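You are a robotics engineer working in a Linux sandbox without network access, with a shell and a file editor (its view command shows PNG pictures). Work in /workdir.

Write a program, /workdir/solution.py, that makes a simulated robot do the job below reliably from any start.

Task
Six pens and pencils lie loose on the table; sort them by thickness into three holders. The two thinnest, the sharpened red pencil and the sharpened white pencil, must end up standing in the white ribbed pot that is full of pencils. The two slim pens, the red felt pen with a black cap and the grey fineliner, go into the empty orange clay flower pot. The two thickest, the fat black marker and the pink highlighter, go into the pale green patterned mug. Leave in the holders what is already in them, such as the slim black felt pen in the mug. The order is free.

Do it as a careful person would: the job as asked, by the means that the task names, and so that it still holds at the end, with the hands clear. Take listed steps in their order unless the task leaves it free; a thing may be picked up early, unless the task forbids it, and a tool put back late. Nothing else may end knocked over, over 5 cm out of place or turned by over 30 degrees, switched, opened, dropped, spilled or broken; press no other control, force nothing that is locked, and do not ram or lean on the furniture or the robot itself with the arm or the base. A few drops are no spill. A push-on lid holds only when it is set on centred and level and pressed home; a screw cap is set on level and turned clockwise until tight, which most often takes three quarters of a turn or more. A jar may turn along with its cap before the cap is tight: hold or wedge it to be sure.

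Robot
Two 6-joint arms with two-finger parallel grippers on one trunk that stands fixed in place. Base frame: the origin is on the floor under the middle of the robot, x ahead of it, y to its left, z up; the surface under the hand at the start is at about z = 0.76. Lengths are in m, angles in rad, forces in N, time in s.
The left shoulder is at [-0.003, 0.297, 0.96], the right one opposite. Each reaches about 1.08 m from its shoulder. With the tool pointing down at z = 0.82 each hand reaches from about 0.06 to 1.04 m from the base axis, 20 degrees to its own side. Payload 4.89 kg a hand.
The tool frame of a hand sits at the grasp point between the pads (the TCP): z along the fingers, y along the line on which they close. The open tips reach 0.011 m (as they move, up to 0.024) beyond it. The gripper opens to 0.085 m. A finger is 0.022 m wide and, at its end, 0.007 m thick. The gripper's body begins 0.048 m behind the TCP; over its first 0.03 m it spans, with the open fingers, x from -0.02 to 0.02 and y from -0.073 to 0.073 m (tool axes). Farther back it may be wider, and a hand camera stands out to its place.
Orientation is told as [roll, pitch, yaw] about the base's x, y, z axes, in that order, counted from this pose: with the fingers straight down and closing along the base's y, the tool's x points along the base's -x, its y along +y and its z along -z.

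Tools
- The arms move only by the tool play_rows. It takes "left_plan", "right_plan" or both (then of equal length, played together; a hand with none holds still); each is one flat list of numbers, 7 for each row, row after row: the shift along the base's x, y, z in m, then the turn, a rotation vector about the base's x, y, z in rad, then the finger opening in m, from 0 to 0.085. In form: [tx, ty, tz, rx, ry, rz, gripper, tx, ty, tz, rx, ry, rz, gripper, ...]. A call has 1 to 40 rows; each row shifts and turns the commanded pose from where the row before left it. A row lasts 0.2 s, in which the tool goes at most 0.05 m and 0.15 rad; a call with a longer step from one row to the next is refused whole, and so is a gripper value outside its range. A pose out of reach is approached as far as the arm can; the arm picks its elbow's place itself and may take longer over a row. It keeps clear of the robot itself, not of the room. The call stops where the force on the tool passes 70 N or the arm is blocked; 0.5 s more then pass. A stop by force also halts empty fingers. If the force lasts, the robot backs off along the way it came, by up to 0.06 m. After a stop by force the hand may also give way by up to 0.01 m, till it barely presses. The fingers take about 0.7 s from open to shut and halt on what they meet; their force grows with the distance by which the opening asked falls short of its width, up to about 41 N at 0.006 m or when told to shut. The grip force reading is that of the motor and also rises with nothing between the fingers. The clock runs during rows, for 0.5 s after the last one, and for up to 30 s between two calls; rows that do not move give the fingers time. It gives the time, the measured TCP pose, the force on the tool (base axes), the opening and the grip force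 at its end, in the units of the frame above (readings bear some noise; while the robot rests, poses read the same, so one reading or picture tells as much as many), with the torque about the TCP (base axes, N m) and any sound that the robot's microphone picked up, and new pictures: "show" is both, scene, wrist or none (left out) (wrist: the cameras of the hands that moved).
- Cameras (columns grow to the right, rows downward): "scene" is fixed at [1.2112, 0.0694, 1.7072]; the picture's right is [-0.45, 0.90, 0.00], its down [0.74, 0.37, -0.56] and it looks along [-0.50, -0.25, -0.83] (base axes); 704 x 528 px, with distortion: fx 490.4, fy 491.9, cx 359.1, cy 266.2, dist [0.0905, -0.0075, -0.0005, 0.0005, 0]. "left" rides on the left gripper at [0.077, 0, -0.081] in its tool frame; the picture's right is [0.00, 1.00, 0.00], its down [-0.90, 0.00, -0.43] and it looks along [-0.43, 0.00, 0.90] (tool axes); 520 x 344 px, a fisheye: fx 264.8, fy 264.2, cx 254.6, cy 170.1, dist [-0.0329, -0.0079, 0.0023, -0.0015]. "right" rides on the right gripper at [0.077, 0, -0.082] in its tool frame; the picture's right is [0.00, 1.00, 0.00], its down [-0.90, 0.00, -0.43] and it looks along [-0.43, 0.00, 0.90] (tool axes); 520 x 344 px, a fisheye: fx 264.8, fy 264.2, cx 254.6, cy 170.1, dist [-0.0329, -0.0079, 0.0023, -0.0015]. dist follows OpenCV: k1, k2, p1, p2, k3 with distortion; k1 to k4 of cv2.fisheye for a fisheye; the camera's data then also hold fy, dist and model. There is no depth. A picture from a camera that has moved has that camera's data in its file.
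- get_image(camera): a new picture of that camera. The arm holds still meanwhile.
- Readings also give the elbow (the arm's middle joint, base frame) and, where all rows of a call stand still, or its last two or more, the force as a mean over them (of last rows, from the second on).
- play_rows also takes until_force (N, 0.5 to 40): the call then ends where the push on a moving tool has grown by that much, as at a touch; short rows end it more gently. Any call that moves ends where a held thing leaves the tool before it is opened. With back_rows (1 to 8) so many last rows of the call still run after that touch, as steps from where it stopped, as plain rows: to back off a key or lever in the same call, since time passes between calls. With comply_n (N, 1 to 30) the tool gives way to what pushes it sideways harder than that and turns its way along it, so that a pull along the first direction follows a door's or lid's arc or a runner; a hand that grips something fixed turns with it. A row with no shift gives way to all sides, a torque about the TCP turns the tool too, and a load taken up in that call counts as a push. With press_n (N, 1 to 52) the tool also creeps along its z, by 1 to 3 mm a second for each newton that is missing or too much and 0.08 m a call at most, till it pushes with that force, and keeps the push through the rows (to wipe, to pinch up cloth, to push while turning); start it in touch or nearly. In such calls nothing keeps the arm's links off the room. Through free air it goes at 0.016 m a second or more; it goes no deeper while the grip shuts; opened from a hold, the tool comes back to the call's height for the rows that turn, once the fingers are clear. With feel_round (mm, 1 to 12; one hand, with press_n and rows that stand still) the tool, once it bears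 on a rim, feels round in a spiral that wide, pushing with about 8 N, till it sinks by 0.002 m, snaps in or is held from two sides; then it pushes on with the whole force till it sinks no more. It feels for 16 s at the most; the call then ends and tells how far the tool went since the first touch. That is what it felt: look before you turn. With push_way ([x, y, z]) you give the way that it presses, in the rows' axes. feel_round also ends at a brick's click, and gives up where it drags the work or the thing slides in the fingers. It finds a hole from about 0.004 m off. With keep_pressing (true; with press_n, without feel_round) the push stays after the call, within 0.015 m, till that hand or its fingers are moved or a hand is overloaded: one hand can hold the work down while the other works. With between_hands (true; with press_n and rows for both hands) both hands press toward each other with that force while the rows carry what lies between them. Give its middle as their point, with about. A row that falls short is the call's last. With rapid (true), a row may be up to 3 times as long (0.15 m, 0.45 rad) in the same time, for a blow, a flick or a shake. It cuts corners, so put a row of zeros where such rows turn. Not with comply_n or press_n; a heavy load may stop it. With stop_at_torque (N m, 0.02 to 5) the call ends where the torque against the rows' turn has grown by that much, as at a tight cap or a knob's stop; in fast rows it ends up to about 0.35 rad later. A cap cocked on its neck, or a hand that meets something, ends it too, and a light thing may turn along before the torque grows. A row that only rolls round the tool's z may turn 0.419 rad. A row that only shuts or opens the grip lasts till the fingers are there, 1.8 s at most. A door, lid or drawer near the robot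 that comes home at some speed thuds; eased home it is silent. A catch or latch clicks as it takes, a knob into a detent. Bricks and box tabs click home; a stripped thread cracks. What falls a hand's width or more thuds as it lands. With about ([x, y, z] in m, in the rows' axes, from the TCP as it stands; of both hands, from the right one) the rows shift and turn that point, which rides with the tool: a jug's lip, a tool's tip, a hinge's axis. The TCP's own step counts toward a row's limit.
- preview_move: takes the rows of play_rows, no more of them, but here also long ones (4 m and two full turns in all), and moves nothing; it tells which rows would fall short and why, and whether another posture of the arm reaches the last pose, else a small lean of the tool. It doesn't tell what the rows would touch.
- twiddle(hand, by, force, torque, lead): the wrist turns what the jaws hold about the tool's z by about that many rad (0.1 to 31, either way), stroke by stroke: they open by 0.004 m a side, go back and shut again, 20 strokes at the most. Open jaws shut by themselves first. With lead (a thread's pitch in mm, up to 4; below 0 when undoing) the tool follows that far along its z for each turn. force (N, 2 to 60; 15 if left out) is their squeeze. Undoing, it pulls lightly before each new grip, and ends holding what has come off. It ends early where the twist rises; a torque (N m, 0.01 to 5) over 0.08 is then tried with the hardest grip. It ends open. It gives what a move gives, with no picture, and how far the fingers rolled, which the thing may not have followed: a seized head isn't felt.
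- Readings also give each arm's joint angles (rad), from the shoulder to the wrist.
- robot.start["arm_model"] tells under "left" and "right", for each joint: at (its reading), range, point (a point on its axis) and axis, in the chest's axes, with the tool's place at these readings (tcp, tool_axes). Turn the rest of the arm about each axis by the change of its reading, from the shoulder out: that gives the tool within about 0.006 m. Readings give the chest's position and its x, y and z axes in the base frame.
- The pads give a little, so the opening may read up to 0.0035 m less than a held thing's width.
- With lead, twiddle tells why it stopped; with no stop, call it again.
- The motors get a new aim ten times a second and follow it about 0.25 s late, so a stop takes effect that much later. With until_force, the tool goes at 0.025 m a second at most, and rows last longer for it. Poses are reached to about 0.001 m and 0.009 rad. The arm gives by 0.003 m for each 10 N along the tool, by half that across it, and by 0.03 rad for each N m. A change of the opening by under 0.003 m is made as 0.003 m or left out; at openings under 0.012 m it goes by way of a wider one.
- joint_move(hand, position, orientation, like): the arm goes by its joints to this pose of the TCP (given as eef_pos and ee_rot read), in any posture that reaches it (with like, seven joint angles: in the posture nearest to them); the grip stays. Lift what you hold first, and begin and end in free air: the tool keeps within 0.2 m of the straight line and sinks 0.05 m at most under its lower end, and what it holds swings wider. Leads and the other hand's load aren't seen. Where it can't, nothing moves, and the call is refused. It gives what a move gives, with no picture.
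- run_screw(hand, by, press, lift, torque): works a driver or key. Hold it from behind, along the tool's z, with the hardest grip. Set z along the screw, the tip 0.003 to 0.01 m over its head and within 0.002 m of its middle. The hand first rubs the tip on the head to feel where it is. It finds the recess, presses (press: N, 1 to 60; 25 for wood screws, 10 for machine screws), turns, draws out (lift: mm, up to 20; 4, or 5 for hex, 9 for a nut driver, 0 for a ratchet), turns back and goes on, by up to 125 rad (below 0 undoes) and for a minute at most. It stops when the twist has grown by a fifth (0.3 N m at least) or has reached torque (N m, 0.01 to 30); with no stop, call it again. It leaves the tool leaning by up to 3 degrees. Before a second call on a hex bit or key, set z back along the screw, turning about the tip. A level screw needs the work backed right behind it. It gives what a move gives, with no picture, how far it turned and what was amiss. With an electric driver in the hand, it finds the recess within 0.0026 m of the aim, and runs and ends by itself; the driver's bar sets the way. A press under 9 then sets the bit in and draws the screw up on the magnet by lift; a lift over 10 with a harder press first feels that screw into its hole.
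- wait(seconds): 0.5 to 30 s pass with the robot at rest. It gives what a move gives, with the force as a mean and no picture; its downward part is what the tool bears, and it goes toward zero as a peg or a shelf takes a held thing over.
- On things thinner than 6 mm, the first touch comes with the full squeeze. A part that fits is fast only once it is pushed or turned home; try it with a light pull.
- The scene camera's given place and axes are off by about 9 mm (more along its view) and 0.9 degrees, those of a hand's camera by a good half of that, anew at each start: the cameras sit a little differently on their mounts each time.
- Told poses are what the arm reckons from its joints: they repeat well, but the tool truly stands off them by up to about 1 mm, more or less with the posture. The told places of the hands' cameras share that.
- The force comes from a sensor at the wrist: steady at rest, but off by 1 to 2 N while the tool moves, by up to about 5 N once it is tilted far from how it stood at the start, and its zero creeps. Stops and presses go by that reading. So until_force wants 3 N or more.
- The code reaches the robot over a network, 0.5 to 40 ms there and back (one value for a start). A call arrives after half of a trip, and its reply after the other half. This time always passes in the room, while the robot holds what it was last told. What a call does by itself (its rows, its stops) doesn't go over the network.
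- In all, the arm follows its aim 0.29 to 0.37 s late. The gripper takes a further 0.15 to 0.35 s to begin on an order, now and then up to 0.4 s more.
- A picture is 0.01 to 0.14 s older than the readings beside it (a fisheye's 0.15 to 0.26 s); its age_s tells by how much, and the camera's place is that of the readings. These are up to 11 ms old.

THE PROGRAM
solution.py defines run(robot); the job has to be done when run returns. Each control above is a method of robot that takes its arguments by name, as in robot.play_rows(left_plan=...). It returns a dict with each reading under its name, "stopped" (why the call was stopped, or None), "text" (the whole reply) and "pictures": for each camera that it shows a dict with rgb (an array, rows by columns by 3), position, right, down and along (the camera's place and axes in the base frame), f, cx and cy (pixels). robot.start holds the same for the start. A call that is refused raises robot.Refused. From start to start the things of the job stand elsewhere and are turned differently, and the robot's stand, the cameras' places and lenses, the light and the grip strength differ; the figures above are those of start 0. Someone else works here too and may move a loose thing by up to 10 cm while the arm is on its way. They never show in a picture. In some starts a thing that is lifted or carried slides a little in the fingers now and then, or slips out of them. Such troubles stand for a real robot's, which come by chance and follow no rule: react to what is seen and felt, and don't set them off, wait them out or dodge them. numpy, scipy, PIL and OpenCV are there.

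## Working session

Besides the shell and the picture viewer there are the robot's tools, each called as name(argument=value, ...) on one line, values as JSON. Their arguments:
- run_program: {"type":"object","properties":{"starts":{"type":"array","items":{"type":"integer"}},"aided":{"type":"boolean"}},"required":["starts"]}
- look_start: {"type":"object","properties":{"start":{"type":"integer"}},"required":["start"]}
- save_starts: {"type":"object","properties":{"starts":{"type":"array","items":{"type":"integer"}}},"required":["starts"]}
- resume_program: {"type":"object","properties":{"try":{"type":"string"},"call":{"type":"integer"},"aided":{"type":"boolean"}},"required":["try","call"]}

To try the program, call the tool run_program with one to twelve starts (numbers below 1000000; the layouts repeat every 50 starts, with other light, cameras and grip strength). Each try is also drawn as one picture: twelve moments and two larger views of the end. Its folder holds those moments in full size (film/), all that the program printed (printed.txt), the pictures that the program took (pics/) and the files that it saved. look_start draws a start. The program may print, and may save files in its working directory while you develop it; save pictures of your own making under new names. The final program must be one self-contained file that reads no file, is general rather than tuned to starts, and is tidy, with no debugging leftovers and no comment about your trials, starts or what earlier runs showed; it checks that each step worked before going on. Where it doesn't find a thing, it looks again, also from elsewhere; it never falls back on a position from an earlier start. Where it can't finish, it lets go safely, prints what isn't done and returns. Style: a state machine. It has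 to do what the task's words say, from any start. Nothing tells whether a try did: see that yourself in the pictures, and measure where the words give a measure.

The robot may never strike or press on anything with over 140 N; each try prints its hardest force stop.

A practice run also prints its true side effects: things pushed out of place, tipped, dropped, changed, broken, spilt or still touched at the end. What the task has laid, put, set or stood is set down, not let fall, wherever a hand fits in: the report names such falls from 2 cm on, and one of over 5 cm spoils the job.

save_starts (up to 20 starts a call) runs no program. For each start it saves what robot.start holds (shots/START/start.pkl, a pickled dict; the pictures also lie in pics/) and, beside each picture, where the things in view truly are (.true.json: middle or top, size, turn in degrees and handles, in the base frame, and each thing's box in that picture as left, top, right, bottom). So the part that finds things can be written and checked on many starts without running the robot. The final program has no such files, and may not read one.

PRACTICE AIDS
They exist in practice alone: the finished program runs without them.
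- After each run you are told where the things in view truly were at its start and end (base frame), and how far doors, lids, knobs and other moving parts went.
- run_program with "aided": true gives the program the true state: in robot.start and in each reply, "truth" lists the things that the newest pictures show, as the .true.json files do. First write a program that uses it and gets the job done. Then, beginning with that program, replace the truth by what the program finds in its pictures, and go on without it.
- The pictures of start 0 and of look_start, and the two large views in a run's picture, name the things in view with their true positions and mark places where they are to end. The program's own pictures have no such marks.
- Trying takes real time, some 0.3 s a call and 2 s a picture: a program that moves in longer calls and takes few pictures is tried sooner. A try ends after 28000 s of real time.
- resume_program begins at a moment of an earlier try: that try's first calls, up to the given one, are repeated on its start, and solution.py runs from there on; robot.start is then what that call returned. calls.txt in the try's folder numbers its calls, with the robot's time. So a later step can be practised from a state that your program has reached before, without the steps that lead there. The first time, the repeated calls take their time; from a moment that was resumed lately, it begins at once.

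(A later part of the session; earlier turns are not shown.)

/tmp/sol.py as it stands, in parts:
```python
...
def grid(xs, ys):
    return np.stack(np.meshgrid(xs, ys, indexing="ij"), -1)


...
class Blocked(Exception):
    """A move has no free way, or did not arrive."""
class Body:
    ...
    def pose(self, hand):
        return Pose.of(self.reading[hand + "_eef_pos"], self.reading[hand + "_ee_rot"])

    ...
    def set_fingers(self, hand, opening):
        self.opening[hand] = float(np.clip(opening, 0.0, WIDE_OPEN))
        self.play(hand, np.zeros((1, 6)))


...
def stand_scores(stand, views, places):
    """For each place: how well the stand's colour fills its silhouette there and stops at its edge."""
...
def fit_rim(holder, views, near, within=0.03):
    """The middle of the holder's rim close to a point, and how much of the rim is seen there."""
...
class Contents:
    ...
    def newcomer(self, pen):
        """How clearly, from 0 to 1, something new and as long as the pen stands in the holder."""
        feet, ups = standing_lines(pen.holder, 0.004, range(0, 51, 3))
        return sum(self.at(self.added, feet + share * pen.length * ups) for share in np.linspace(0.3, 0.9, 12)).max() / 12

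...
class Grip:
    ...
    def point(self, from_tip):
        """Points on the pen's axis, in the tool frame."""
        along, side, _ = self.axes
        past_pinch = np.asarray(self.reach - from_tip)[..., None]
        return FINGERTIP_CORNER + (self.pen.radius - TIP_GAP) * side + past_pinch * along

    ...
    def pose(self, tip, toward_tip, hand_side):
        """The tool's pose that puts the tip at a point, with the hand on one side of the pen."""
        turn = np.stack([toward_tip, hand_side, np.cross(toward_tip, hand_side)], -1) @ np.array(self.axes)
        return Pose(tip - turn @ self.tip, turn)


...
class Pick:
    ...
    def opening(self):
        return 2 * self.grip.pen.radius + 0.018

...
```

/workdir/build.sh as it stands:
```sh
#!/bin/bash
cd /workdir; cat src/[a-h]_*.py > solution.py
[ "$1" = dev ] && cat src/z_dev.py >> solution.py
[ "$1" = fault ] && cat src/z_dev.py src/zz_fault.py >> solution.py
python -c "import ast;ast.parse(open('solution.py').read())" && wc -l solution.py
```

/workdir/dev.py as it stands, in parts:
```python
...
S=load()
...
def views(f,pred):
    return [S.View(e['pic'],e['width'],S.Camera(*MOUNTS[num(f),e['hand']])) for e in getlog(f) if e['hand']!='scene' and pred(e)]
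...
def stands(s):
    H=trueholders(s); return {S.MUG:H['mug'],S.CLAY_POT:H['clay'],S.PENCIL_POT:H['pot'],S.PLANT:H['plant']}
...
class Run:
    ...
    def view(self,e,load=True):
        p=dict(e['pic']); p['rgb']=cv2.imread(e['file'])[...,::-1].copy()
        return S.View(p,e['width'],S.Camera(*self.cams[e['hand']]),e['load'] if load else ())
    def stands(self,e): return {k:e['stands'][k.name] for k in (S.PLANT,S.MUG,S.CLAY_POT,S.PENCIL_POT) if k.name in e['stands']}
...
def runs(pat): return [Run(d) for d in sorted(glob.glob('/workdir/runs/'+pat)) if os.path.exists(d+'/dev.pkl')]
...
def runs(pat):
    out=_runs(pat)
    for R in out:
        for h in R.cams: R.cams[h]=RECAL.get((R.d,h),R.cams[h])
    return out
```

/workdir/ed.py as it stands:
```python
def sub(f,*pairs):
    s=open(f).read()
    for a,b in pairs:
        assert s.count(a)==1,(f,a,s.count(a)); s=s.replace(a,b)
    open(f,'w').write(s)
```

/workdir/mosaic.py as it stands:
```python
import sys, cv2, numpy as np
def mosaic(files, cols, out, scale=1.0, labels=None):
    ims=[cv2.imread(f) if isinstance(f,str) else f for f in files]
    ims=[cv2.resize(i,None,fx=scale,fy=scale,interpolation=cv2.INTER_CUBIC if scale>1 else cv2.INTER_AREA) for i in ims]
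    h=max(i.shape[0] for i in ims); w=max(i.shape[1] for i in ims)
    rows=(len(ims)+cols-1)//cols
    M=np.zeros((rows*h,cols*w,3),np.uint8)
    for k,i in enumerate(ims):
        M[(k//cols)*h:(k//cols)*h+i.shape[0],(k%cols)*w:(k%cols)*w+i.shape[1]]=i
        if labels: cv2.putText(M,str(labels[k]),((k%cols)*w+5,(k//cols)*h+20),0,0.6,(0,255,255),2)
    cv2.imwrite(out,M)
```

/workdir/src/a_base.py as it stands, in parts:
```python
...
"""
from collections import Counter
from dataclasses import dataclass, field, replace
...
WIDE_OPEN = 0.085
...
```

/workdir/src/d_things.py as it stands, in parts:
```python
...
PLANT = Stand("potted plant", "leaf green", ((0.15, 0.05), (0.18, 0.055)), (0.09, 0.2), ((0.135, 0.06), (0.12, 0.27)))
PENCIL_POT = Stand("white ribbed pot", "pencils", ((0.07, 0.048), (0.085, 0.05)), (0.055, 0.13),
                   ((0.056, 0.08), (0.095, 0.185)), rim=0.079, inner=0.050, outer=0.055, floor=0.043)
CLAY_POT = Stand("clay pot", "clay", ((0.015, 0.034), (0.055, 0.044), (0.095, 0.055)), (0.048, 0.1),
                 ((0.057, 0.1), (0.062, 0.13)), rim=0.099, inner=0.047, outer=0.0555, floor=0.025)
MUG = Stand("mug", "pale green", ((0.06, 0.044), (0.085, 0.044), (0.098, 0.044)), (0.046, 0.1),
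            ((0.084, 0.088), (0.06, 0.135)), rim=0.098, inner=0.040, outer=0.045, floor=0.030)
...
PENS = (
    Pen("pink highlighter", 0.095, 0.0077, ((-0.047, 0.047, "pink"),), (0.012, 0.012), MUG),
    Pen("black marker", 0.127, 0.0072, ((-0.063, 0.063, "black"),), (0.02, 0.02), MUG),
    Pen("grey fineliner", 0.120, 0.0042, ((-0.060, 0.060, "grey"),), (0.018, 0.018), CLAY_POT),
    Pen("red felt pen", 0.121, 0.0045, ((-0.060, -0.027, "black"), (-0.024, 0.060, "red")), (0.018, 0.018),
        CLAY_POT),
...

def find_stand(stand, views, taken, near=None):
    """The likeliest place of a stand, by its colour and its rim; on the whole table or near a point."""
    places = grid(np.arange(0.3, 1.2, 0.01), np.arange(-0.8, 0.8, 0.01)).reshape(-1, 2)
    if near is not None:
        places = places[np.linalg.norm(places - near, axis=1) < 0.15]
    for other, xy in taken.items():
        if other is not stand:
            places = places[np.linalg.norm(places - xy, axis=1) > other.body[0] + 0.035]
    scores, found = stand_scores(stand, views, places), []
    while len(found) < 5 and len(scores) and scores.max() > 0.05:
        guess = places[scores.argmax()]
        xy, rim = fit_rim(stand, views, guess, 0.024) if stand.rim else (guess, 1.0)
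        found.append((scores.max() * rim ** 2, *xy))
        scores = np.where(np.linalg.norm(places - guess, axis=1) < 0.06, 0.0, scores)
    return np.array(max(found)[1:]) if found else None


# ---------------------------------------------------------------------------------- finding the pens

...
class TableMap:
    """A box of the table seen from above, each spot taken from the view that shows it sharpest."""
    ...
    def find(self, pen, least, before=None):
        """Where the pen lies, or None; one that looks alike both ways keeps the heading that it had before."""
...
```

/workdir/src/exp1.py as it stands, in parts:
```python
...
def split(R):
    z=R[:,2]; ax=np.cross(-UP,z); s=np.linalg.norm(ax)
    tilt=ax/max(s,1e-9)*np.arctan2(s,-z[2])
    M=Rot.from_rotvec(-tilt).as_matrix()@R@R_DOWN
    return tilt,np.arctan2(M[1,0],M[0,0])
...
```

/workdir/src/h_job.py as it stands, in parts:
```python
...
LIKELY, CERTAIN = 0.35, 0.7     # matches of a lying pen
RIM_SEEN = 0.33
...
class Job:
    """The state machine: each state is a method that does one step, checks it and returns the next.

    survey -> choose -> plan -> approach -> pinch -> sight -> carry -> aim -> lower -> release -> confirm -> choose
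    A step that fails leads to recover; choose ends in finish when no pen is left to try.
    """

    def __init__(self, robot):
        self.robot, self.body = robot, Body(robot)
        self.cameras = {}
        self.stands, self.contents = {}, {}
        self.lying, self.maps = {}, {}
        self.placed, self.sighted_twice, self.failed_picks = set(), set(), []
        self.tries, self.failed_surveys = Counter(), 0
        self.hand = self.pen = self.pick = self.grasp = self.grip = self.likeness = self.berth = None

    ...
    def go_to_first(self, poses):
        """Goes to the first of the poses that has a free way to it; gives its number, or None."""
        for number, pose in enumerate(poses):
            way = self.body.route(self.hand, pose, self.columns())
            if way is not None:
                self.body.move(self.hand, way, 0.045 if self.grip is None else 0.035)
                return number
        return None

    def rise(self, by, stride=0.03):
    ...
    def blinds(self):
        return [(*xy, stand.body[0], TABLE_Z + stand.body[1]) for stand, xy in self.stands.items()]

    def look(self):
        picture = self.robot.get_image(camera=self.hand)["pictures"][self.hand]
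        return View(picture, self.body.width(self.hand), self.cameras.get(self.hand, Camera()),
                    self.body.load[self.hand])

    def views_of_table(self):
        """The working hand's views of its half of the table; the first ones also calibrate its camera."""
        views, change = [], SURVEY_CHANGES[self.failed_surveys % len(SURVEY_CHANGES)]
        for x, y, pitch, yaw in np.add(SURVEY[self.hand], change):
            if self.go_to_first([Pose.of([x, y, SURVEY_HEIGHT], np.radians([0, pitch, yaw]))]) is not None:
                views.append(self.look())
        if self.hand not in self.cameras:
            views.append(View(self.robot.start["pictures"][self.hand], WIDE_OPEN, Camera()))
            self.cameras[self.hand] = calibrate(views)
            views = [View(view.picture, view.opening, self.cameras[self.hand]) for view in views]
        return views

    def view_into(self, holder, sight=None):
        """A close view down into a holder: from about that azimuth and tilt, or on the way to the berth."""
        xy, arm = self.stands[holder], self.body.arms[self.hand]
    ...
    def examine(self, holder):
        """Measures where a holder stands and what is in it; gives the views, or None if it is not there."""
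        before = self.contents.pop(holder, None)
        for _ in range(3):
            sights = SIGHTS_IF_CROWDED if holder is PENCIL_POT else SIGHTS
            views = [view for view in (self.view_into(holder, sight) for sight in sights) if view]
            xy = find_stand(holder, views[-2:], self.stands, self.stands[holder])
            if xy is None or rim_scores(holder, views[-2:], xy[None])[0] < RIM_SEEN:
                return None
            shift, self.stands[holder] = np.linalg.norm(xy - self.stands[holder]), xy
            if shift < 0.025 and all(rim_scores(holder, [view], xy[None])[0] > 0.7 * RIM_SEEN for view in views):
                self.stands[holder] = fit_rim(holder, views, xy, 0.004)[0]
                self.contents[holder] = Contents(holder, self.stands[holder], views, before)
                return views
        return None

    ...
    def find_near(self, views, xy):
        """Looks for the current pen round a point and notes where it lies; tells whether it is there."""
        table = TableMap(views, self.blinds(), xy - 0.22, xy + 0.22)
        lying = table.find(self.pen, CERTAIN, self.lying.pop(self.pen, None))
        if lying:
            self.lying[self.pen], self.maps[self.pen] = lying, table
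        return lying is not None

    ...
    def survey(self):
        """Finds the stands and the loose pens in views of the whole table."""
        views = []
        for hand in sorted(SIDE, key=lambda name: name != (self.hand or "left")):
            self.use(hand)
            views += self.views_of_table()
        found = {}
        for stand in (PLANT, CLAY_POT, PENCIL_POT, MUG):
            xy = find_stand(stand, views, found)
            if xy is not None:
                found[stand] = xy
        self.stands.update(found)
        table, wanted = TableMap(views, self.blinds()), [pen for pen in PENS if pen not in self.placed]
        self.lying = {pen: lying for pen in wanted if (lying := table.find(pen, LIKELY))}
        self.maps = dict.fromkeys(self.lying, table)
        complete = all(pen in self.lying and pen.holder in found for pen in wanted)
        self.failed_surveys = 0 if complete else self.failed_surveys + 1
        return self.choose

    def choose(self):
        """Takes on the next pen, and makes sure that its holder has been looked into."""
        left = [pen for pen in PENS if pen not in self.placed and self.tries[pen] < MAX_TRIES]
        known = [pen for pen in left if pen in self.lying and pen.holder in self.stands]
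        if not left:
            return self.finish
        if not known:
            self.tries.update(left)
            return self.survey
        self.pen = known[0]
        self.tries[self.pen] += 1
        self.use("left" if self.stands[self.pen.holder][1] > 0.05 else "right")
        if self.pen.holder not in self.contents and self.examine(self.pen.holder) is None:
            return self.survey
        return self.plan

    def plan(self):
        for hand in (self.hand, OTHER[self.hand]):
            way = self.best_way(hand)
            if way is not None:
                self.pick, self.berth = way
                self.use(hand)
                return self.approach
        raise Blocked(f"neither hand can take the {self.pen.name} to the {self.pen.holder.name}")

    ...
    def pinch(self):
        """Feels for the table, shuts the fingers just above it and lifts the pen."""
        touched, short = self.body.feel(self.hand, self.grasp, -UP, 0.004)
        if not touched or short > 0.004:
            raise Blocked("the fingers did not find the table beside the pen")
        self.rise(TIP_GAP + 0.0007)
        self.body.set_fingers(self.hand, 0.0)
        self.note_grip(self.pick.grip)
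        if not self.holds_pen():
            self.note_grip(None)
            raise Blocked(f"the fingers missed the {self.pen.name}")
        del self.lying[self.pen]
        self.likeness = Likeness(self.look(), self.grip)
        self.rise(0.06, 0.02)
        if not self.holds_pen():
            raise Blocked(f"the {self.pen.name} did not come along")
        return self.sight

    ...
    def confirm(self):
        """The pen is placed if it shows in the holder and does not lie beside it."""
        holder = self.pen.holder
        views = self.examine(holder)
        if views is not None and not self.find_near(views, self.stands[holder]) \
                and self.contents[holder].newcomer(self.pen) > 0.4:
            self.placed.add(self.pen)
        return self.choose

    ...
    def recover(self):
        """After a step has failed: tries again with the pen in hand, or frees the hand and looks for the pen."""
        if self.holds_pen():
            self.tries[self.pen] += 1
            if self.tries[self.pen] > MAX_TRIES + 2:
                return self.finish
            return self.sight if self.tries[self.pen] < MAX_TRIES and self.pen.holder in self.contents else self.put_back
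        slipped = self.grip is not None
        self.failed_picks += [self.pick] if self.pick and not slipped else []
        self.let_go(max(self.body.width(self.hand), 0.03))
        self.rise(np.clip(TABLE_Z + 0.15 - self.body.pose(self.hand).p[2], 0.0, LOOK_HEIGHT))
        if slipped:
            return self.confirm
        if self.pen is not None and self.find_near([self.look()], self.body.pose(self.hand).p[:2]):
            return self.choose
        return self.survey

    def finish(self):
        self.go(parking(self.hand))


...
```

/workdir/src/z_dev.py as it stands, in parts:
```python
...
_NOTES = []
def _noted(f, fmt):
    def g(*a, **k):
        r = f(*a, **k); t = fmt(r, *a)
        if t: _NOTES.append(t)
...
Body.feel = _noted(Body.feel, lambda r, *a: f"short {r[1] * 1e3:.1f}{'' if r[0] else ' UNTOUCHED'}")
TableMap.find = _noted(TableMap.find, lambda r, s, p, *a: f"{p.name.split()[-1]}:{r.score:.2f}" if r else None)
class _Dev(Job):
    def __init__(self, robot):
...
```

View /workdir/v/x.png

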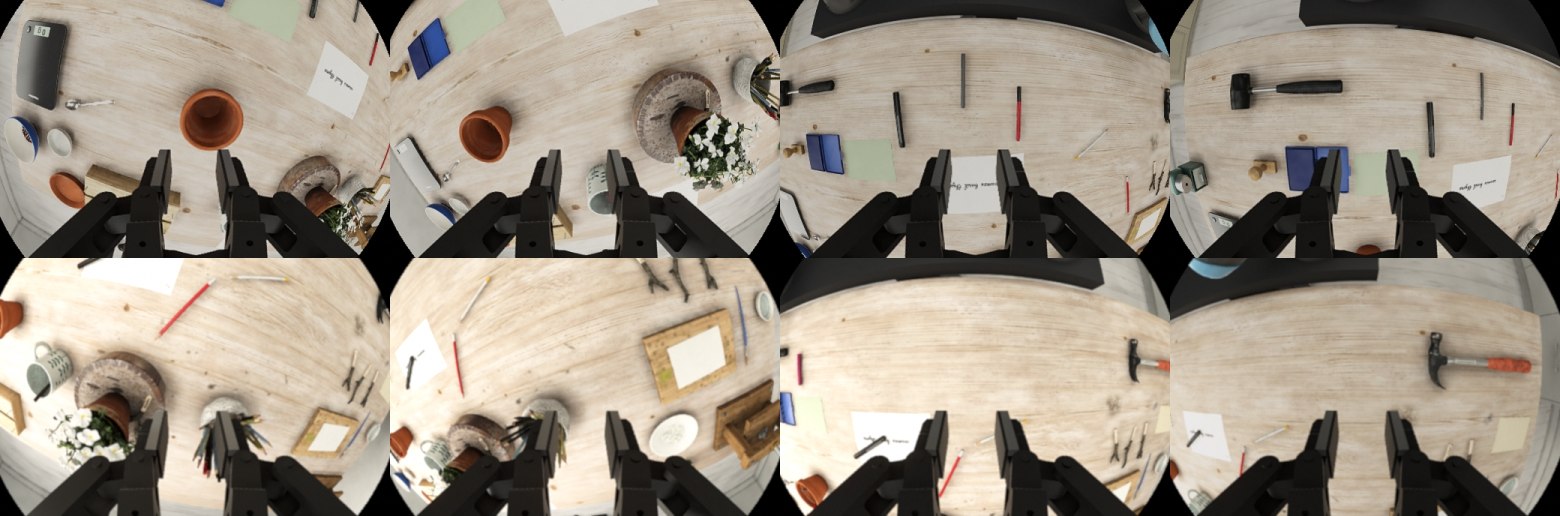

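```bash
cd /workdir; cat > t_stand.py <<'E'
from dev import *
def cands(stand,views,taken):
    places=S.grid(np.arange(0.3,1.2,0.01),np.arange(-0.8,0.8,0.01)).reshape(-1,2)
    for other,xy in taken.items(): places=places[np.linalg.norm(places-xy,axis=1)>other.body[0]+0.035]
    scores,found=S.stand_scores(stand,views,places),[]
    while len(found)<5 and scores.max()>0.05:
        g=places[scores.argmax()]; xy,rim=S.fit_rim(stand,views,g,0.024) if stand.rim else (g,1.0)
        found.append((scores.max()*rim**2,scores.max(),rim,*xy)); scores=np.where(np.linalg.norm(places-g,axis=1)<0.06,0.0,scores)
    return np.array(found).reshape(-1,5)
def surveys(R):
    out=[]; last=-9
    for e in R.looks:
        if e['state']=='survey':
            if e['n']-last>8: out.append([])
            out[-1].append(e); last=e['n']
    return out
if __name__=='__main__':
  for R in [R for a in sys.argv[1:] for R in runs(a)]:
   for L in surveys(R):
    if L[0]['width']<.08: continue
    V=[R.view(e) for e in L]; T=stands(R.s%50); taken={}; row=[]
    for st in (S.PLANT,S.CLAY_POT,S.PENCIL_POT,S.MUG):
        c=cands(st,V,taken); d=np.linalg.norm(c[:,3:]-T[st],axis=1); ok=d<(.05 if st is S.PLANT else .02); taken[st]=T[st]
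        t=c[ok][:,0].max() if ok.any() else 0; f=c[d>.06]; f=f[f[:,0].argmax()] if len(f) else np.zeros(5)
        if t<4*f[0] or t==0: row.append(f"{st.name} x{T[st][0]:.2f} {t:.3f} vs {f[0]:.3f} at {f[3:].round(2)}")
    if row: print(R.s,L[0]['n'],row)
E
python3 t_stand.py '009*' '01[01234]*'
```

```text
1 2 ['potted plant x0.94 0.213 vs 0.060 at [0.85 0.04]']
10 2 ['potted plant x0.89 0.281 vs 0.151 at [0.92 0.12]', 'mug x0.94 0.186 vs 0.056 at [ 0.51 -0.78]']
11 2 ['potted plant x0.89 0.152 vs 0.127 at [0.93 0.15]']
12 2 ['potted plant x0.89 0.306 vs 0.122 at [0.92 0.12]']
3 2 ['potted plant x0.89 0.353 vs 0.148 at [0.95 0.11]', 'mug x1.01 0.195 vs 0.071 at [ 0.51 -0.78]']
5 2 ['potted plant x0.89 0.247 vs 0.161 at [0.94 0.16]']
7 2 ['potted plant x0.89 0.288 vs 0.222 at [0.94 0.09]', 'mug x0.74 0.273 vs 0.074 at [ 0.51 -0.78]']
8 2 ['potted plant x0.89 0.247 vs 0.174 at [0.94 0.04]']
9 2 ['potted plant x0.89 0.317 vs 0.185 at [0.94 0.16]', 'mug x0.90 0.235 vs 0.064 at [ 0.51 -0.74]']
13 2 ['potted plant x0.89 0.294 vs 0.202 at [0.93 0.15]']
14 2 ['potted plant x0.89 0.264 vs 0.120 at [0.95 0.18]', 'mug x0.92 0.176 vs 0.078 at [ 0.51 -0.74]']
15 2 ['potted plant x0.94 0.227 vs 0.145 at [1.01 0.16]']
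16 2 ['potted plant x0.94 0.241 vs 0.121 at [1.02 0.17]']
17 2 ['potted plant x0.89 0.319 vs 0.123 at [0.95 0.11]', 'mug x0.81 0.279 vs 0.082 at [ 0.51 -0.78]']
18 2 ['potted plant x0.89 0.317 vs 0.119 at [0.87 0.11]']
19 2 ['potted plant x0.89 0.236 vs 0.188 at [0.94 0.04]']
20 2 ['potted plant x0.89 0.261 vs 0.114 at [0.95 0.11]']
121 2 ['potted plant x0.89 0.306 vs 0.301 at [0.94 0.03]']
2222 2 ['potted plant x0.94 0.309 vs 0.114 at [1.01 0.11]']
30323 2 ['potted plant x0.89 0.393 vs 0.152 at [0.92 0.12]']
424 2 ['potted plant x0.89 0.255 vs 0.093 at [0.97 0.16]']
500525 2 ['potted plant x0.89 0.351 vs 0.168 at [0.87 0.11]']
627 2 ['potted plant x0.94 0.235 vs 0.130 at [0.99 0.14]']
728 2 ['potted plant x0.89 0.344 vs 0.222 at [0.94 0.09]']
9829 2 ['potted plant x0.94 0.230 vs 0.088 at [1.01 0.11]']
11 2 ['potted plant x0.89 0.145 vs 0.067 at [0.96 0.18]']
18 2 ['potted plant x0.89 0.317 vs 0.121 at [0.95 0.11]']
30323 2 ['potted plant x0.89 0.363 vs 0.235 at [0.94 0.09]', 'mug x0.95 0.244 vs 0.065 at [ 0.51 -0.78]']
627 2 ['potted plant x0.94 0.241 vs 0.153 at [0.98 0.14]']
728 2 ['potted plant x0.89 0.333 vs 0.147 at [0.96 0.06]']
9 2 ['potted plant x0.89 0.329 vs 0.203 at [0.94 0.16]', 'mug x0.90 0.236 vs 0.064 at [ 0.51 -0.74]']
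10030 2 ['potted plant x0.94 0.290 vs 0.083 at [1.03 0.11]']
5035 2 ['potted plant x0.89 0.284 vs 0.160 at [0.94 0.16]', 'mug x0.78 0.129 vs 0.038 at [ 0.54 -0.79]']
6036 2 ['potted plant x0.89 0.269 vs 0.178 at [0.95 0.16]']
8038 2 ['potted plant x0.89 0.334 vs 0.178 at [0.87 0.11]']
9 2 ['potted plant x0.89 0.313 vs 0.184 at [0.94 0.16]', 'mug x0.90 0.243 vs 0.073 at [ 0.5  -0.74]']
9039 2 ['potted plant x0.89 0.378 vs 0.248 at [0.94 0.1 ]']
1031 2 ['potted plant x0.89 0.167 vs 0.082 at [0.96 0.18]', 'mug x0.87 0.243 vs 0.061 at [ 0.51 -0.74]']
2032 2 ['potted plant x0.94 0.244 vs 0.108 at [0.93 0.03]']
3033 2 ['potted plant x0.89 0.337 vs 0.138 at [0.87 0.11]']
4034 2 ['potted plant x0.89 0.374 vs 0.136 at [0.95 0.11]']
7037 2 ['potted plant x0.89 0.257 vs 0.065 at [0.8  0.04]']
```

```bash
cd /workdir; python3 - <<'E'
from ed import sub
sub('src/d_things.py',
('''def find_stand(stand, views, taken, near=None):
    """The likeliest place of a stand, by its colour and its rim; on the whole table or near a point."""
''','''def find_stand(stand, views, taken, near=None, misses=()):
    """The likeliest place of a stand, by its colour and its rim; on the whole table or near a point.

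    Places where it has been missed on a closer look count for less.
    """
'''),
('''    scores, found = stand_scores(stand, views, places), []
    while len(found) < 5 and len(scores) and scores.max() > 0.05:
        guess = places[scores.argmax()]
        xy, rim = fit_rim(stand, views, guess, 0.024) if stand.rim else (guess, 1.0)
        found.append((scores.max() * rim ** 2, *xy))
        scores = np.where(np.linalg.norm(places - guess, axis=1) < 0.06, 0.0, scores)
''','''    scores, found = stand_scores(stand, views, places), []
    while len(found) < 5 and len(scores) and scores.max() > 0.05:
        guess = places[scores.argmax()]
        apart = np.linalg.norm(places - guess, axis=1)
        if not stand.rim:
            return np.average(places, 0, np.maximum(scores - 0.3 * scores.max(), 0) * (apart < 0.12))
        xy, rim = fit_rim(stand, views, guess, 0.024)
        found.append((scores.max() * rim ** 2 * 0.2 ** sum(np.linalg.norm(xy - miss) < 0.06 for miss in misses), *xy))
        scores = np.where(apart < 0.06, 0.0, scores)
'''))
s=open('src/h_job.py').read()
a=s.index('        found = {}\n'); b=s.index('    def choose(self)')
s=s[:a]+'''        found = {holder: self.stands[holder] for holder in self.contents}
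        for stand in (PLANT, CLAY_POT, PENCIL_POT, MUG):
            if stand not in found:
                xy = find_stand(stand, views, found, misses=self.misses[stand])
                found.update({} if xy is None else {stand: xy})
        self.stands.update(found)
        table = TableMap(views, self.blinds())
        self.lying = {pen: lying for pen in PENS if (lying := table.find(pen, CERTAIN if pen in self.placed else LIKELY))}
        self.maps = dict.fromkeys(self.lying, table)
        self.placed -= set(self.lying)
        complete = all(pen in self.placed or (pen in self.lying and pen.holder in found) for pen in PENS)
        self.failed_surveys = 0 if complete else self.failed_surveys + 1
        self.table_checked = True
        return self.choose

'''+s[b:]
open('src/h_job.py','w').write(s)
sub('src/h_job.py',
('''        self.tries, self.failed_surveys = Counter(), 0
''','''        self.tries, self.failed_surveys, self.table_checked = Counter(), 0, False
'''),
('''        self.stands, self.contents = {}, {}
''','''        self.stands, self.contents, self.misses = {}, {}, defaultdict(list)
'''),
('''is not None:
                views.append(self.look())
''','''is not None:
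                if self.body.opening[self.hand] < WIDE_OPEN:
                    self.body.set_fingers(self.hand, WIDE_OPEN)
                views.append(self.look())
'''),
('''xy[None])[0] < RIM_SEEN:
                return None
''','''xy[None])[0] < RIM_SEEN:
                break
'''),
('''                return views
        return None
''','''                return views
        self.misses[holder].append(self.stands[holder])
        return None
'''),
('''"""Finds the stands and the loose pens in views of the whole table."""''','''"""Finds the stands and the loose pens in views of the whole table; a pen that lies there is not placed."""'''),
('''        if not left:
            return self.finish
''','''        if not left:
            return self.finish if self.table_checked else self.survey
'''),
('''        raise Blocked(f"neither hand''','''        del self.contents[self.pen.holder]
        raise Blocked(f"neither hand'''),
('''        del self.lying[self.pen]
''','''        del self.lying[self.pen]
        self.table_checked = False
'''),
('''newcomer(self.pen) > 0.4:''','''newcomer(self.pen) > 0.45:'''),
('''        if slipped:
            return self.confirm
        if self.pen is not None and self.find_near([self.look()], self.body.pose(self.hand).p[:2]):
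            return self.choose
        return self.survey
''','''        if self.pen is not None and self.find_near([self.look()], self.body.pose(self.hand).p[:2]):
            return self.choose
        return self.confirm if slipped else self.survey
'''),
('''    A step that fails leads to recover; choose ends in finish when no pen is left to try.
''','''    A step that fails leads to recover. When no pen is left to try, a last survey leads to finish.
'''))
sub('src/a_base.py',('from collections import Counter','from collections import Counter, defaultdict'))
sub('src/z_dev.py',('''TableMap.find = _noted(TableMap.find, lambda r, s, p, *a: f"{p.name.split()[-1]}:{r.score:.2f}" if r else None)
''','''_find = TableMap.find
def _find_noted(self, pen, least, before=None):
    r = _find(self, pen, 0.0, before)
    if r: _NOTES.append(f"{pen.name.split()[-1]}:{r.score:.2f}" + ('' if r.score >= least else f"(no {np.round(r.xy, 2)})"))
    return r if r and r.score >= least else None
TableMap.find = _find_noted
'''))
E
cat > t_x.py <<'E'
from t_stand import *
E=[]
for R in runs('009*')+runs('01[1234]*'):
    V=[R.view(e) for e in surveys(R)[0]]; E.append(S.find_stand(S.PLANT,V,{})-stands(R.s%50)[S.PLANT])
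E=np.array(E)*1e3; print(E.mean(0),E.std(0),np.abs(E-E.mean(0)).max(0))
E
python3 t_x.py; ./build.sh fault
```

```text
[11.4898 13.6681] [7.7977 4.4058] [28.6246 10.2162]
1645 solution.py
```

run_program(starts=[1031,7037,11000,12001,13002], aided=true)

```text
start 1031: the program ran to its end; ended at 690 s after 407 calls; force stops 0; side effects: none; picture: runs/015_start1031/film.png
truly, at the start (base frame, m): pencil with a red lead middle [0.653, 0.17, 0.764], turned -23.0 degrees; pencil pot top [0.849, 0.338, 0.767], turned -90.0 degrees; round wooden stand middle [0.885, 0.097, 0.787], turned -90.0 degrees; pencil with a white lead middle [0.411, 0.295, 0.763], turned -66.0 degrees; marker middle [0.414, -0.15, 0.767], turned -90.0 degrees; mug with a seedling pattern middle [0.85, -0.098, 0.809], turned -155.0 degrees; highlighter middle [0.394, -0.28, 0.768], turned -90.0 degrees; felt pen middle [0.405, 0.1, 0.765], turned -90.0 degrees; new clay pot middle [0.764, -0.291, 0.81], turned -51.0 degrees; fineliner middle [0.335, -0.02, 0.764], turned -90.0 degrees; front left viola flower middle [0.829, 0.101, 0.978], turned -90.0 degrees; pencil with a black lead middle [0.812, 0.318, 0.834], turned 9.0 degrees; lowest front viola flower middle [0.818, 0.081, 0.958], turned -90.0 degrees; pencil with a dark grey lead middle [0.814, 0.327, 0.825], turned 13.0 degrees; hb graphite pencil middle [0.825, 0.3, 0.839], turned -130.0 degrees; pencil with a sky blue lead middle [0.82, 0.374, 0.843], turned 131.0 degrees
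truly, at the end (base frame, m): pencil with a red lead middle [0.854, 0.386, 0.846], turned -93.0 degrees; pencil pot top [0.849, 0.338, 0.767], turned -90.0 degrees; round wooden stand middle [0.885, 0.097, 0.787], turned -90.0 degrees; pencil with a white lead middle [0.866, 0.378, 0.831], turned 67.0 degrees; mug with a seedling pattern middle [0.85, -0.098, 0.809], turned -155.0 degrees; felt pen middle [0.773, -0.321, 0.831], turned -164.0 degrees; new clay pot middle [0.764, -0.291, 0.81], turned -51.0 degrees; rubber mallet middle [0.32, -0.491, 0.779], turned -90.0 degrees; rubber stamp middle [0.5, -0.55, 0.799], turned -90.0 degrees; claw hammer middle [0.351, 0.825, 0.773], turned -90.0 degrees; ink pad middle [0.505, -0.457, 0.766], turned 0.0 degrees; twig plant label middle [0.613, 0.647, 0.766], turned -158.0 degrees; ink pad lid middle [0.505, -0.383, 0.762], turned to 180.0 degrees (shut 0.0, open 180.0); shavings tray middle [0.55, -0.82, 0.79], turned -90.0 degrees; twig plant label middle [0.626, 0.723, 0.765], turned 169.0 degrees
truly, parts that move: ink pad lid turns from 0 (shut) to 180 (open) degrees: 180 at the start, 180 to 180 on the way, 180 at the end; front left nail slides from 0 (shut) to 20 (open) mm: 0 at the start, 0 to 0 on the way, 0 at the end; kitchen scale tare button slides from 0 (shut) to 2 (open) mm: -0 at the start, -0 to -0 on the way, -0 at the end; sharpener crank turns from 0 (shut) to 360 (open) degrees: 0 at the start, 0 to 0 on the way, 0 at the end; front right nail slides from 0 (shut) to 20 (open) mm: 0 at the start, 0 to 0 on the way, 0 at the end
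faults ['holder_carry', 'drop_carry', 'moved', 'holder_sight', 'drop_sight', 'miss']
Trouble in carry: injected drop
Trouble in plan: neither hand can take the black marker to the mug
Trouble in plan: neither hand can take the black marker to the mug
Trouble in plan: neither hand can take the black marker to the mug
Trouble in approach: the black marker is not where it was
Trouble in approach: the grey fineliner is not where it was
Trouble in sight: injected drop
Trouble in pinch: the fingers missed the red pencil
Not done: the black marker was not seen standing in the mug.
states 100 tries [1, 5, 2, 1, 2, 2]

start 7037: the program ran to its end; ended at 513 s after 316 calls; force stops 0; side effects: none; picture: runs/015_start7037/film.png
truly, at the start (base frame, m): pencil with a red lead middle [0.658, 0.409, 0.764], turned 25.0 degrees; pencil pot top [0.849, 0.238, 0.767], turned -90.0 degrees; round wooden stand middle [0.885, -0.003, 0.787], turned -90.0 degrees; pencil with a white lead middle [0.469, 0.206, 0.763], turned 126.0 degrees; marker middle [0.414, -0.25, 0.767], turned -90.0 degrees; mug with a seedling pattern middle [1.02, -0.217, 0.809], turned -6.0 degrees; highlighter middle [0.394, -0.38, 0.768], turned -90.0 degrees; felt pen middle [0.405, 0.0, 0.765], turned -90.0 degrees; new clay pot middle [0.763, -0.399, 0.81], turned 69.0 degrees; fineliner middle [0.335, -0.12, 0.764], turned -90.0 degrees; front left viola flower middle [0.829, 0.002, 0.978], turned -90.0 degrees; pencil with a black lead middle [0.812, 0.218, 0.834], turned 9.0 degrees; lowest front viola flower middle [0.818, -0.019, 0.958], turned -90.0 degrees; pencil with a dark grey lead middle [0.814, 0.227, 0.825], turned 13.0 degrees; hb graphite pencil middle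 [0.825, 0.2, 0.839], turned -130.0 degrees; pencil with a sky blue lead middle [0.82, 0.274, 0.843], turned 131.0 degrees
truly, at the end (base frame, m): pencil with a red lead middle [0.853, 0.28, 0.854], turned 86.0 degrees; pencil pot top [0.849, 0.238, 0.767], turned -90.0 degrees; round wooden stand middle [0.885, -0.003, 0.787], turned -90.0 degrees; pencil with a white lead middle [0.86, 0.278, 0.829], turned 89.0 degrees; marker middle [1.028, -0.219, 0.841], turned -92.0 degrees; mug with a seedling pattern middle [1.02, -0.217, 0.809], turned -6.0 degrees; highlighter middle [0.501, -0.364, 0.822], turned -60.0 degrees; felt pen middle [0.778, -0.391, 0.824], turned -6.0 degrees; new clay pot middle [0.763, -0.399, 0.81], turned 69.0 degrees; fineliner middle [0.751, -0.424, 0.82], turned -32.0 degrees; rubber mallet middle [0.32, -0.591, 0.779], turned -90.0 degrees; claw hammer middle [0.351, 0.725, 0.773], turned -90.0 degrees; rubber stamp middle [0.5, -0.65, 0.799], turned -90.0 degrees; ink pad middle [0.505, -0.557, 0.766], turned 0.0 degrees; ink pad lid middle [0.505, -0.483, 0.762], turned to 180.0 degrees (shut 0.0, open 180.0); highlighter cap middle [0.501, -0.364, 0.787], turned -60.0 degrees
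truly, parts that move: ink pad lid turns from 0 (shut) to 180 (open) degrees: 180 at the start, 180 to 180 on the way, 180 at the end; front left nail slides from 0 (shut) to 20 (open) mm: 0 at the start, 0 to 0 on the way, 0 at the end; back left nail slides from 0 (shut) to 20 (open) mm: 0 at the start, 0 to 0 on the way, 0 at the end
faults ['drop_sight', 'holder_carry', 'miss', 'drop_carry', 'moved', 'holder_sight']
Trouble in sight: injected drop
Trouble in pinch: the fingers missed the grey fineliner
Trouble in carry: injected drop
Trouble in approach: the white pencil is not where it was
states 77 tries [1, 1, 2, 1, 2, 1]

start 11000: the program ran to its end; ended at 532 s after 329 calls; force stops 0; side effects: none; picture: runs/015_start11000/film.png
truly, at the start (base frame, m): pencil with a red lead middle [0.452, 0.099, 0.764], turned 125.0 degrees; pencil pot top [0.899, 0.238, 0.767], turned -90.0 degrees; round wooden stand middle [0.935, -0.003, 0.787], turned -90.0 degrees; pencil with a white lead middle [0.71, 0.109, 0.763], turned -172.0 degrees; marker middle [0.464, -0.25, 0.767], turned -90.0 degrees; mug with a seedling pattern middle [0.821, -0.221, 0.809], turned -21.0 degrees; highlighter middle [0.444, -0.38, 0.768], turned -90.0 degrees; felt pen middle [0.455, 0.0, 0.765], turned -90.0 degrees; new clay pot middle [0.83, -0.497, 0.81], turned -55.0 degrees; fineliner middle [0.385, -0.12, 0.764], turned -90.0 degrees; ink pad lid middle [0.555, -0.483, 0.762], turned to 180.0 degrees (shut 0.0, open 180.0); ink pad middle [0.555, -0.557, 0.766], turned 0.0 degrees; rubber stamp middle [0.55, -0.65, 0.799], turned -90.0 degrees; mount board card middle [0.565, -0.36, 0.761], turned -87.0 degrees; felt pen cap middle [0.407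, 0.0, 0.765], turned -90.0 degrees; front left viola flower middle [0.879, 0.001, 0.978], turned -90.0 degrees
truly, at the end (base frame, m): pencil with a red lead middle [0.91, 0.28, 0.852], turned 53.0 degrees; pencil pot top [0.899, 0.238, 0.767], turned -90.0 degrees; round wooden stand middle [0.935, -0.003, 0.787], turned -90.0 degrees; pencil with a white lead middle [0.913, 0.279, 0.831], turned 69.0 degrees; marker middle [0.794, -0.199, 0.844], turned 28.0 degrees; mug with a seedling pattern middle [0.821, -0.221, 0.809], turned -21.0 degrees; highlighter middle [0.824, -0.206, 0.825], turned -90.0 degrees; felt pen middle [0.952, -0.515, 0.764], turned -56.0 degrees; new clay pot middle [0.83, -0.497, 0.81], turned -55.0 degrees; fineliner middle [0.8, -0.503, 0.829], turned 120.0 degrees; rubber mallet middle [0.37, -0.591, 0.779], turned -90.0 degrees; claw hammer middle [0.401, 0.725, 0.773], turned -90.0 degrees; rubber stamp middle [0.55, -0.65, 0.799], turned -90.0 degrees; ink pad middle [0.555, -0.557, 0.766], turned 0.0 degrees; ink pad lid middle [0.555, -0.483, 0.762], turned to 180.0 degrees (shut 0.0, open 180.0)
truly, parts that move: ink pad lid turns from 0 (shut) to 180 (open) degrees: 180 at the start, 180 to 180 on the way, 180 at the end; front left nail slides from 0 (shut) to 20 (open) mm: 0 at the start, 0 to 0 on the way, 0 at the end; front right nail slides from 0 (shut) to 20 (open) mm: 0 at the start, 0 to 0 on the way, 0 at the end
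faults ['miss', 'holder_sight', 'moved', 'drop_carry', 'holder_carry', 'drop_sight']
Trouble in pinch: the fingers did not find the table beside the pen
Trouble in approach: the grey fineliner is not where it was
Trouble in carry: injected drop
Trouble in plan: neither hand can take the red felt pen to the clay pot
Trouble in plan: neither hand can take the red felt pen to the clay pot
Trouble in plan: neither hand can take the red felt pen to the clay pot
Trouble in plan: neither hand can take the red felt pen to the clay pot
Trouble in sight: injected drop
Not done: the red felt pen was not seen standing in the clay pot.
states 91 tries [2, 1, 2, 5, 1, 2]

start 12001: the program ran to its end; ended at 535 s after 335 calls; force stops 0; side effects: pencil red was dropped, not set down; picture: runs/015_start12001/film.png
truly, at the start (base frame, m): pencil with a red lead middle [0.698, 0.395, 0.764], turned 7.0 degrees; pencil pot top [0.899, 0.288, 0.767], turned -90.0 degrees; round wooden stand middle [0.935, 0.047, 0.787], turned -90.0 degrees; pencil with a white lead middle [0.492, 0.369, 0.763], turned 37.0 degrees; marker middle [0.464, -0.2, 0.767], turned -90.0 degrees; mug with a seedling pattern middle [0.917, -0.224, 0.809], turned -94.0 degrees; highlighter middle [0.444, -0.33, 0.768], turned -90.0 degrees; felt pen middle [0.455, 0.05, 0.765], turned -90.0 degrees; new clay pot middle [0.74, -0.532, 0.81], turned -54.0 degrees; fineliner middle [0.385, -0.07, 0.764], turned -90.0 degrees; felt pen cap middle [0.407, 0.05, 0.765], turned -90.0 degrees; front left viola flower middle [0.879, 0.051, 0.978], turned -90.0 degrees; mount board card middle [0.565, -0.31, 0.761], turned -87.0 degrees; lowest front viola flower middle [0.868,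 0.031, 0.958], turned -90.0 degrees; right-hand viola flower middle [0.899, -0.008, 0.99], turned -90.0 degrees; scribbled paper sheet middle [0.619, -0.034, 0.76], its own corners [[0.539, 0.066, 0.76], [0.551, -0.143, 0.76], [0.699, -0.135, 0.76], [0.687, 0.075, 0.76]], 100% lying open
truly, at the end (base frame, m): pencil with a red lead middle [0.87, 0.289, 0.83], turned 172.0 degrees; pencil pot top [0.899, 0.288, 0.767], turned -90.0 degrees; round wooden stand middle [0.935, 0.047, 0.787], turned -90.0 degrees; pencil with a white lead middle [0.913, 0.329, 0.831], turned 73.0 degrees; mug with a seedling pattern middle [0.916, -0.224, 0.809], turned -94.0 degrees; felt pen middle [0.729, -0.557, 0.82], turned -32.0 degrees; new clay pot middle [0.74, -0.532, 0.81], turned -54.0 degrees; fineliner middle [0.713, -0.515, 0.83], turned 46.0 degrees; rubber mallet middle [0.37, -0.541, 0.779], turned -90.0 degrees; claw hammer middle [0.401, 0.775, 0.773], turned -90.0 degrees; rubber stamp middle [0.55, -0.6, 0.799], turned -90.0 degrees; ink pad middle [0.555, -0.507, 0.766], turned 0.0 degrees; ink pad lid middle [0.555, -0.433, 0.762], turned to 180.0 degrees (shut 0.0, open 180.0); felt pen cap middle [0.722, -0.572, 0.866], turned -32.0 degrees
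truly, parts that move: ink pad lid turns from 0 (shut) to 180 (open) degrees: 180 at the start, 180 to 180 on the way, 180 at the end; front left nail slides from 0 (shut) to 20 (open) mm: 0 at the start, 0 to 0 on the way, 0 at the end; front right nail slides from 0 (shut) to 20 (open) mm: 0 at the start, 0 to 0 on the way, 0 at the end
faults ['moved', 'drop_sight', 'holder_carry', 'miss', 'holder_sight', 'drop_carry']
Trouble in approach: the pink highlighter is not where it was
Trouble in sight: injected drop
Trouble in lower: the black marker did not reach the holder's floor
Trouble in pinch: the fingers missed the red felt pen
Trouble in carry: injected drop
states 88 tries [2, 3, 1, 2, 1, 1]

start 13002: the program ran to its end; ended at 787 s after 473 calls; force stops 0; side effects: none; picture: runs/015_start13002/film.png
truly, at the start (base frame, m): pencil with a red lead middle [0.654, 0.365, 0.764], turned 75.0 degrees; pencil pot top [0.849, 0.288, 0.767], turned -90.0 degrees; round wooden stand middle [0.885, 0.047, 0.787], turned -90.0 degrees; pencil with a white lead middle [0.418, 0.296, 0.763], turned 83.0 degrees; marker middle [0.414, -0.2, 0.767], turned -90.0 degrees; mug with a seedling pattern middle [0.94, -0.188, 0.809], turned -150.0 degrees; highlighter middle [0.394, -0.33, 0.768], turned -90.0 degrees; felt pen middle [0.405, 0.05, 0.765], turned -90.0 degrees; new clay pot middle [0.674, -0.349, 0.81], turned -81.0 degrees; fineliner middle [0.335, -0.07, 0.764], turned -90.0 degrees; front left viola flower middle [0.829, 0.051, 0.978], turned -90.0 degrees; lowest front viola flower middle [0.818, 0.031, 0.958], turned -90.0 degrees; high middle viola flower middle [0.862, 0.03, 1.011], turned -90.0 degrees; right-hand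 viola flower middle [0.849, -0.008, 0.99], turned -90.0 degrees; low left viola flower middle [0.903, 0.114, 0.951], turned -90.0 degrees; pencil with a black lead middle [0.812, 0.268, 0.834], turned 9.0 degrees
truly, at the end (base frame, m): pencil with a red lead middle [0.86, 0.336, 0.849], turned 84.0 degrees; pencil pot top [0.849, 0.288, 0.767], turned -90.0 degrees; round wooden stand middle [0.885, 0.047, 0.787], turned -90.0 degrees; pencil with a white lead middle [0.823, 0.343, 0.763], turned 17.0 degrees; marker middle [1.071, 0.066, 0.767], turned 5.0 degrees; mug with a seedling pattern middle [0.94, -0.188, 0.809], turned -150.0 degrees; highlighter middle [0.958, -0.165, 0.81], turned -45.0 degrees; felt pen middle [0.642, -0.354, 0.831], turned 120.0 degrees; new clay pot middle [0.674, -0.349, 0.81], turned -81.0 degrees; fineliner middle [0.66, -0.325, 0.82], turned -151.0 degrees; rubber mallet middle [0.32, -0.541, 0.779], turned -90.0 degrees; claw hammer middle [0.351, 0.775, 0.773], turned -90.0 degrees; rubber stamp middle [0.5, -0.6, 0.799], turned -90.0 degrees; ink pad middle [0.505, -0.507, 0.766], turned 0.0 degrees; ink pad lid middle [0.505, -0.433, 0.762], turned to 180.0 degrees (shut 0.0, open 180.0); twig plant label middle [0.613, 0.597, 0.766], turned -158.0 degrees
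truly, parts that move: ink pad lid turns from 0 (shut) to 180 (open) degrees: 180 at the start, 180 to 180 on the way, 180 at the end; front left nail slides from 0 (shut) to 20 (open) mm: 0 at the start, 0 to 0 on the way, 0 at the end; back left nail slides from 0 (shut) to 20 (open) mm: 0 at the start, 0 to 0 on the way, 0 at the end; kitchen scale tare button slides from 0 (shut) to 2 (open) mm: -0 at the start, -0 to -0 on the way, -0 at the end; front right nail slides from 0 (shut) to 20 (open) mm: 0 at the start, 0 to 0 on the way, 0 at the end; press handle turns from 0 (shut) to 2520 (open) degrees: 0 at the start, 0 to 0 on the way, 0 at the end
faults ['moved', 'drop_carry', 'miss', 'holder_sight', 'drop_sight', 'holder_carry']
Trouble in approach: the pink highlighter is not where it was
Trouble in carry: injected drop
Trouble in pinch: the fingers missed the grey fineliner
Trouble in sight: injected drop
Trouble in approach: the grey fineliner is not where it was
Trouble in plan: neither hand can take the black marker to the mug
Trouble in approach: the black marker is not where it was
Trouble in approach: the black marker is not where it was
Trouble in approach: the black marker is not where it was
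Trouble in approach: the grey fineliner is not where it was
Not done: the black marker was not seen standing in the mug.
Not done: the grey fineliner was not seen standing in the clay pot.
Not done: the white pencil was not seen standing in the white ribbed pot.
states 109 tries [2, 5, 5, 1, 5, 1]
```

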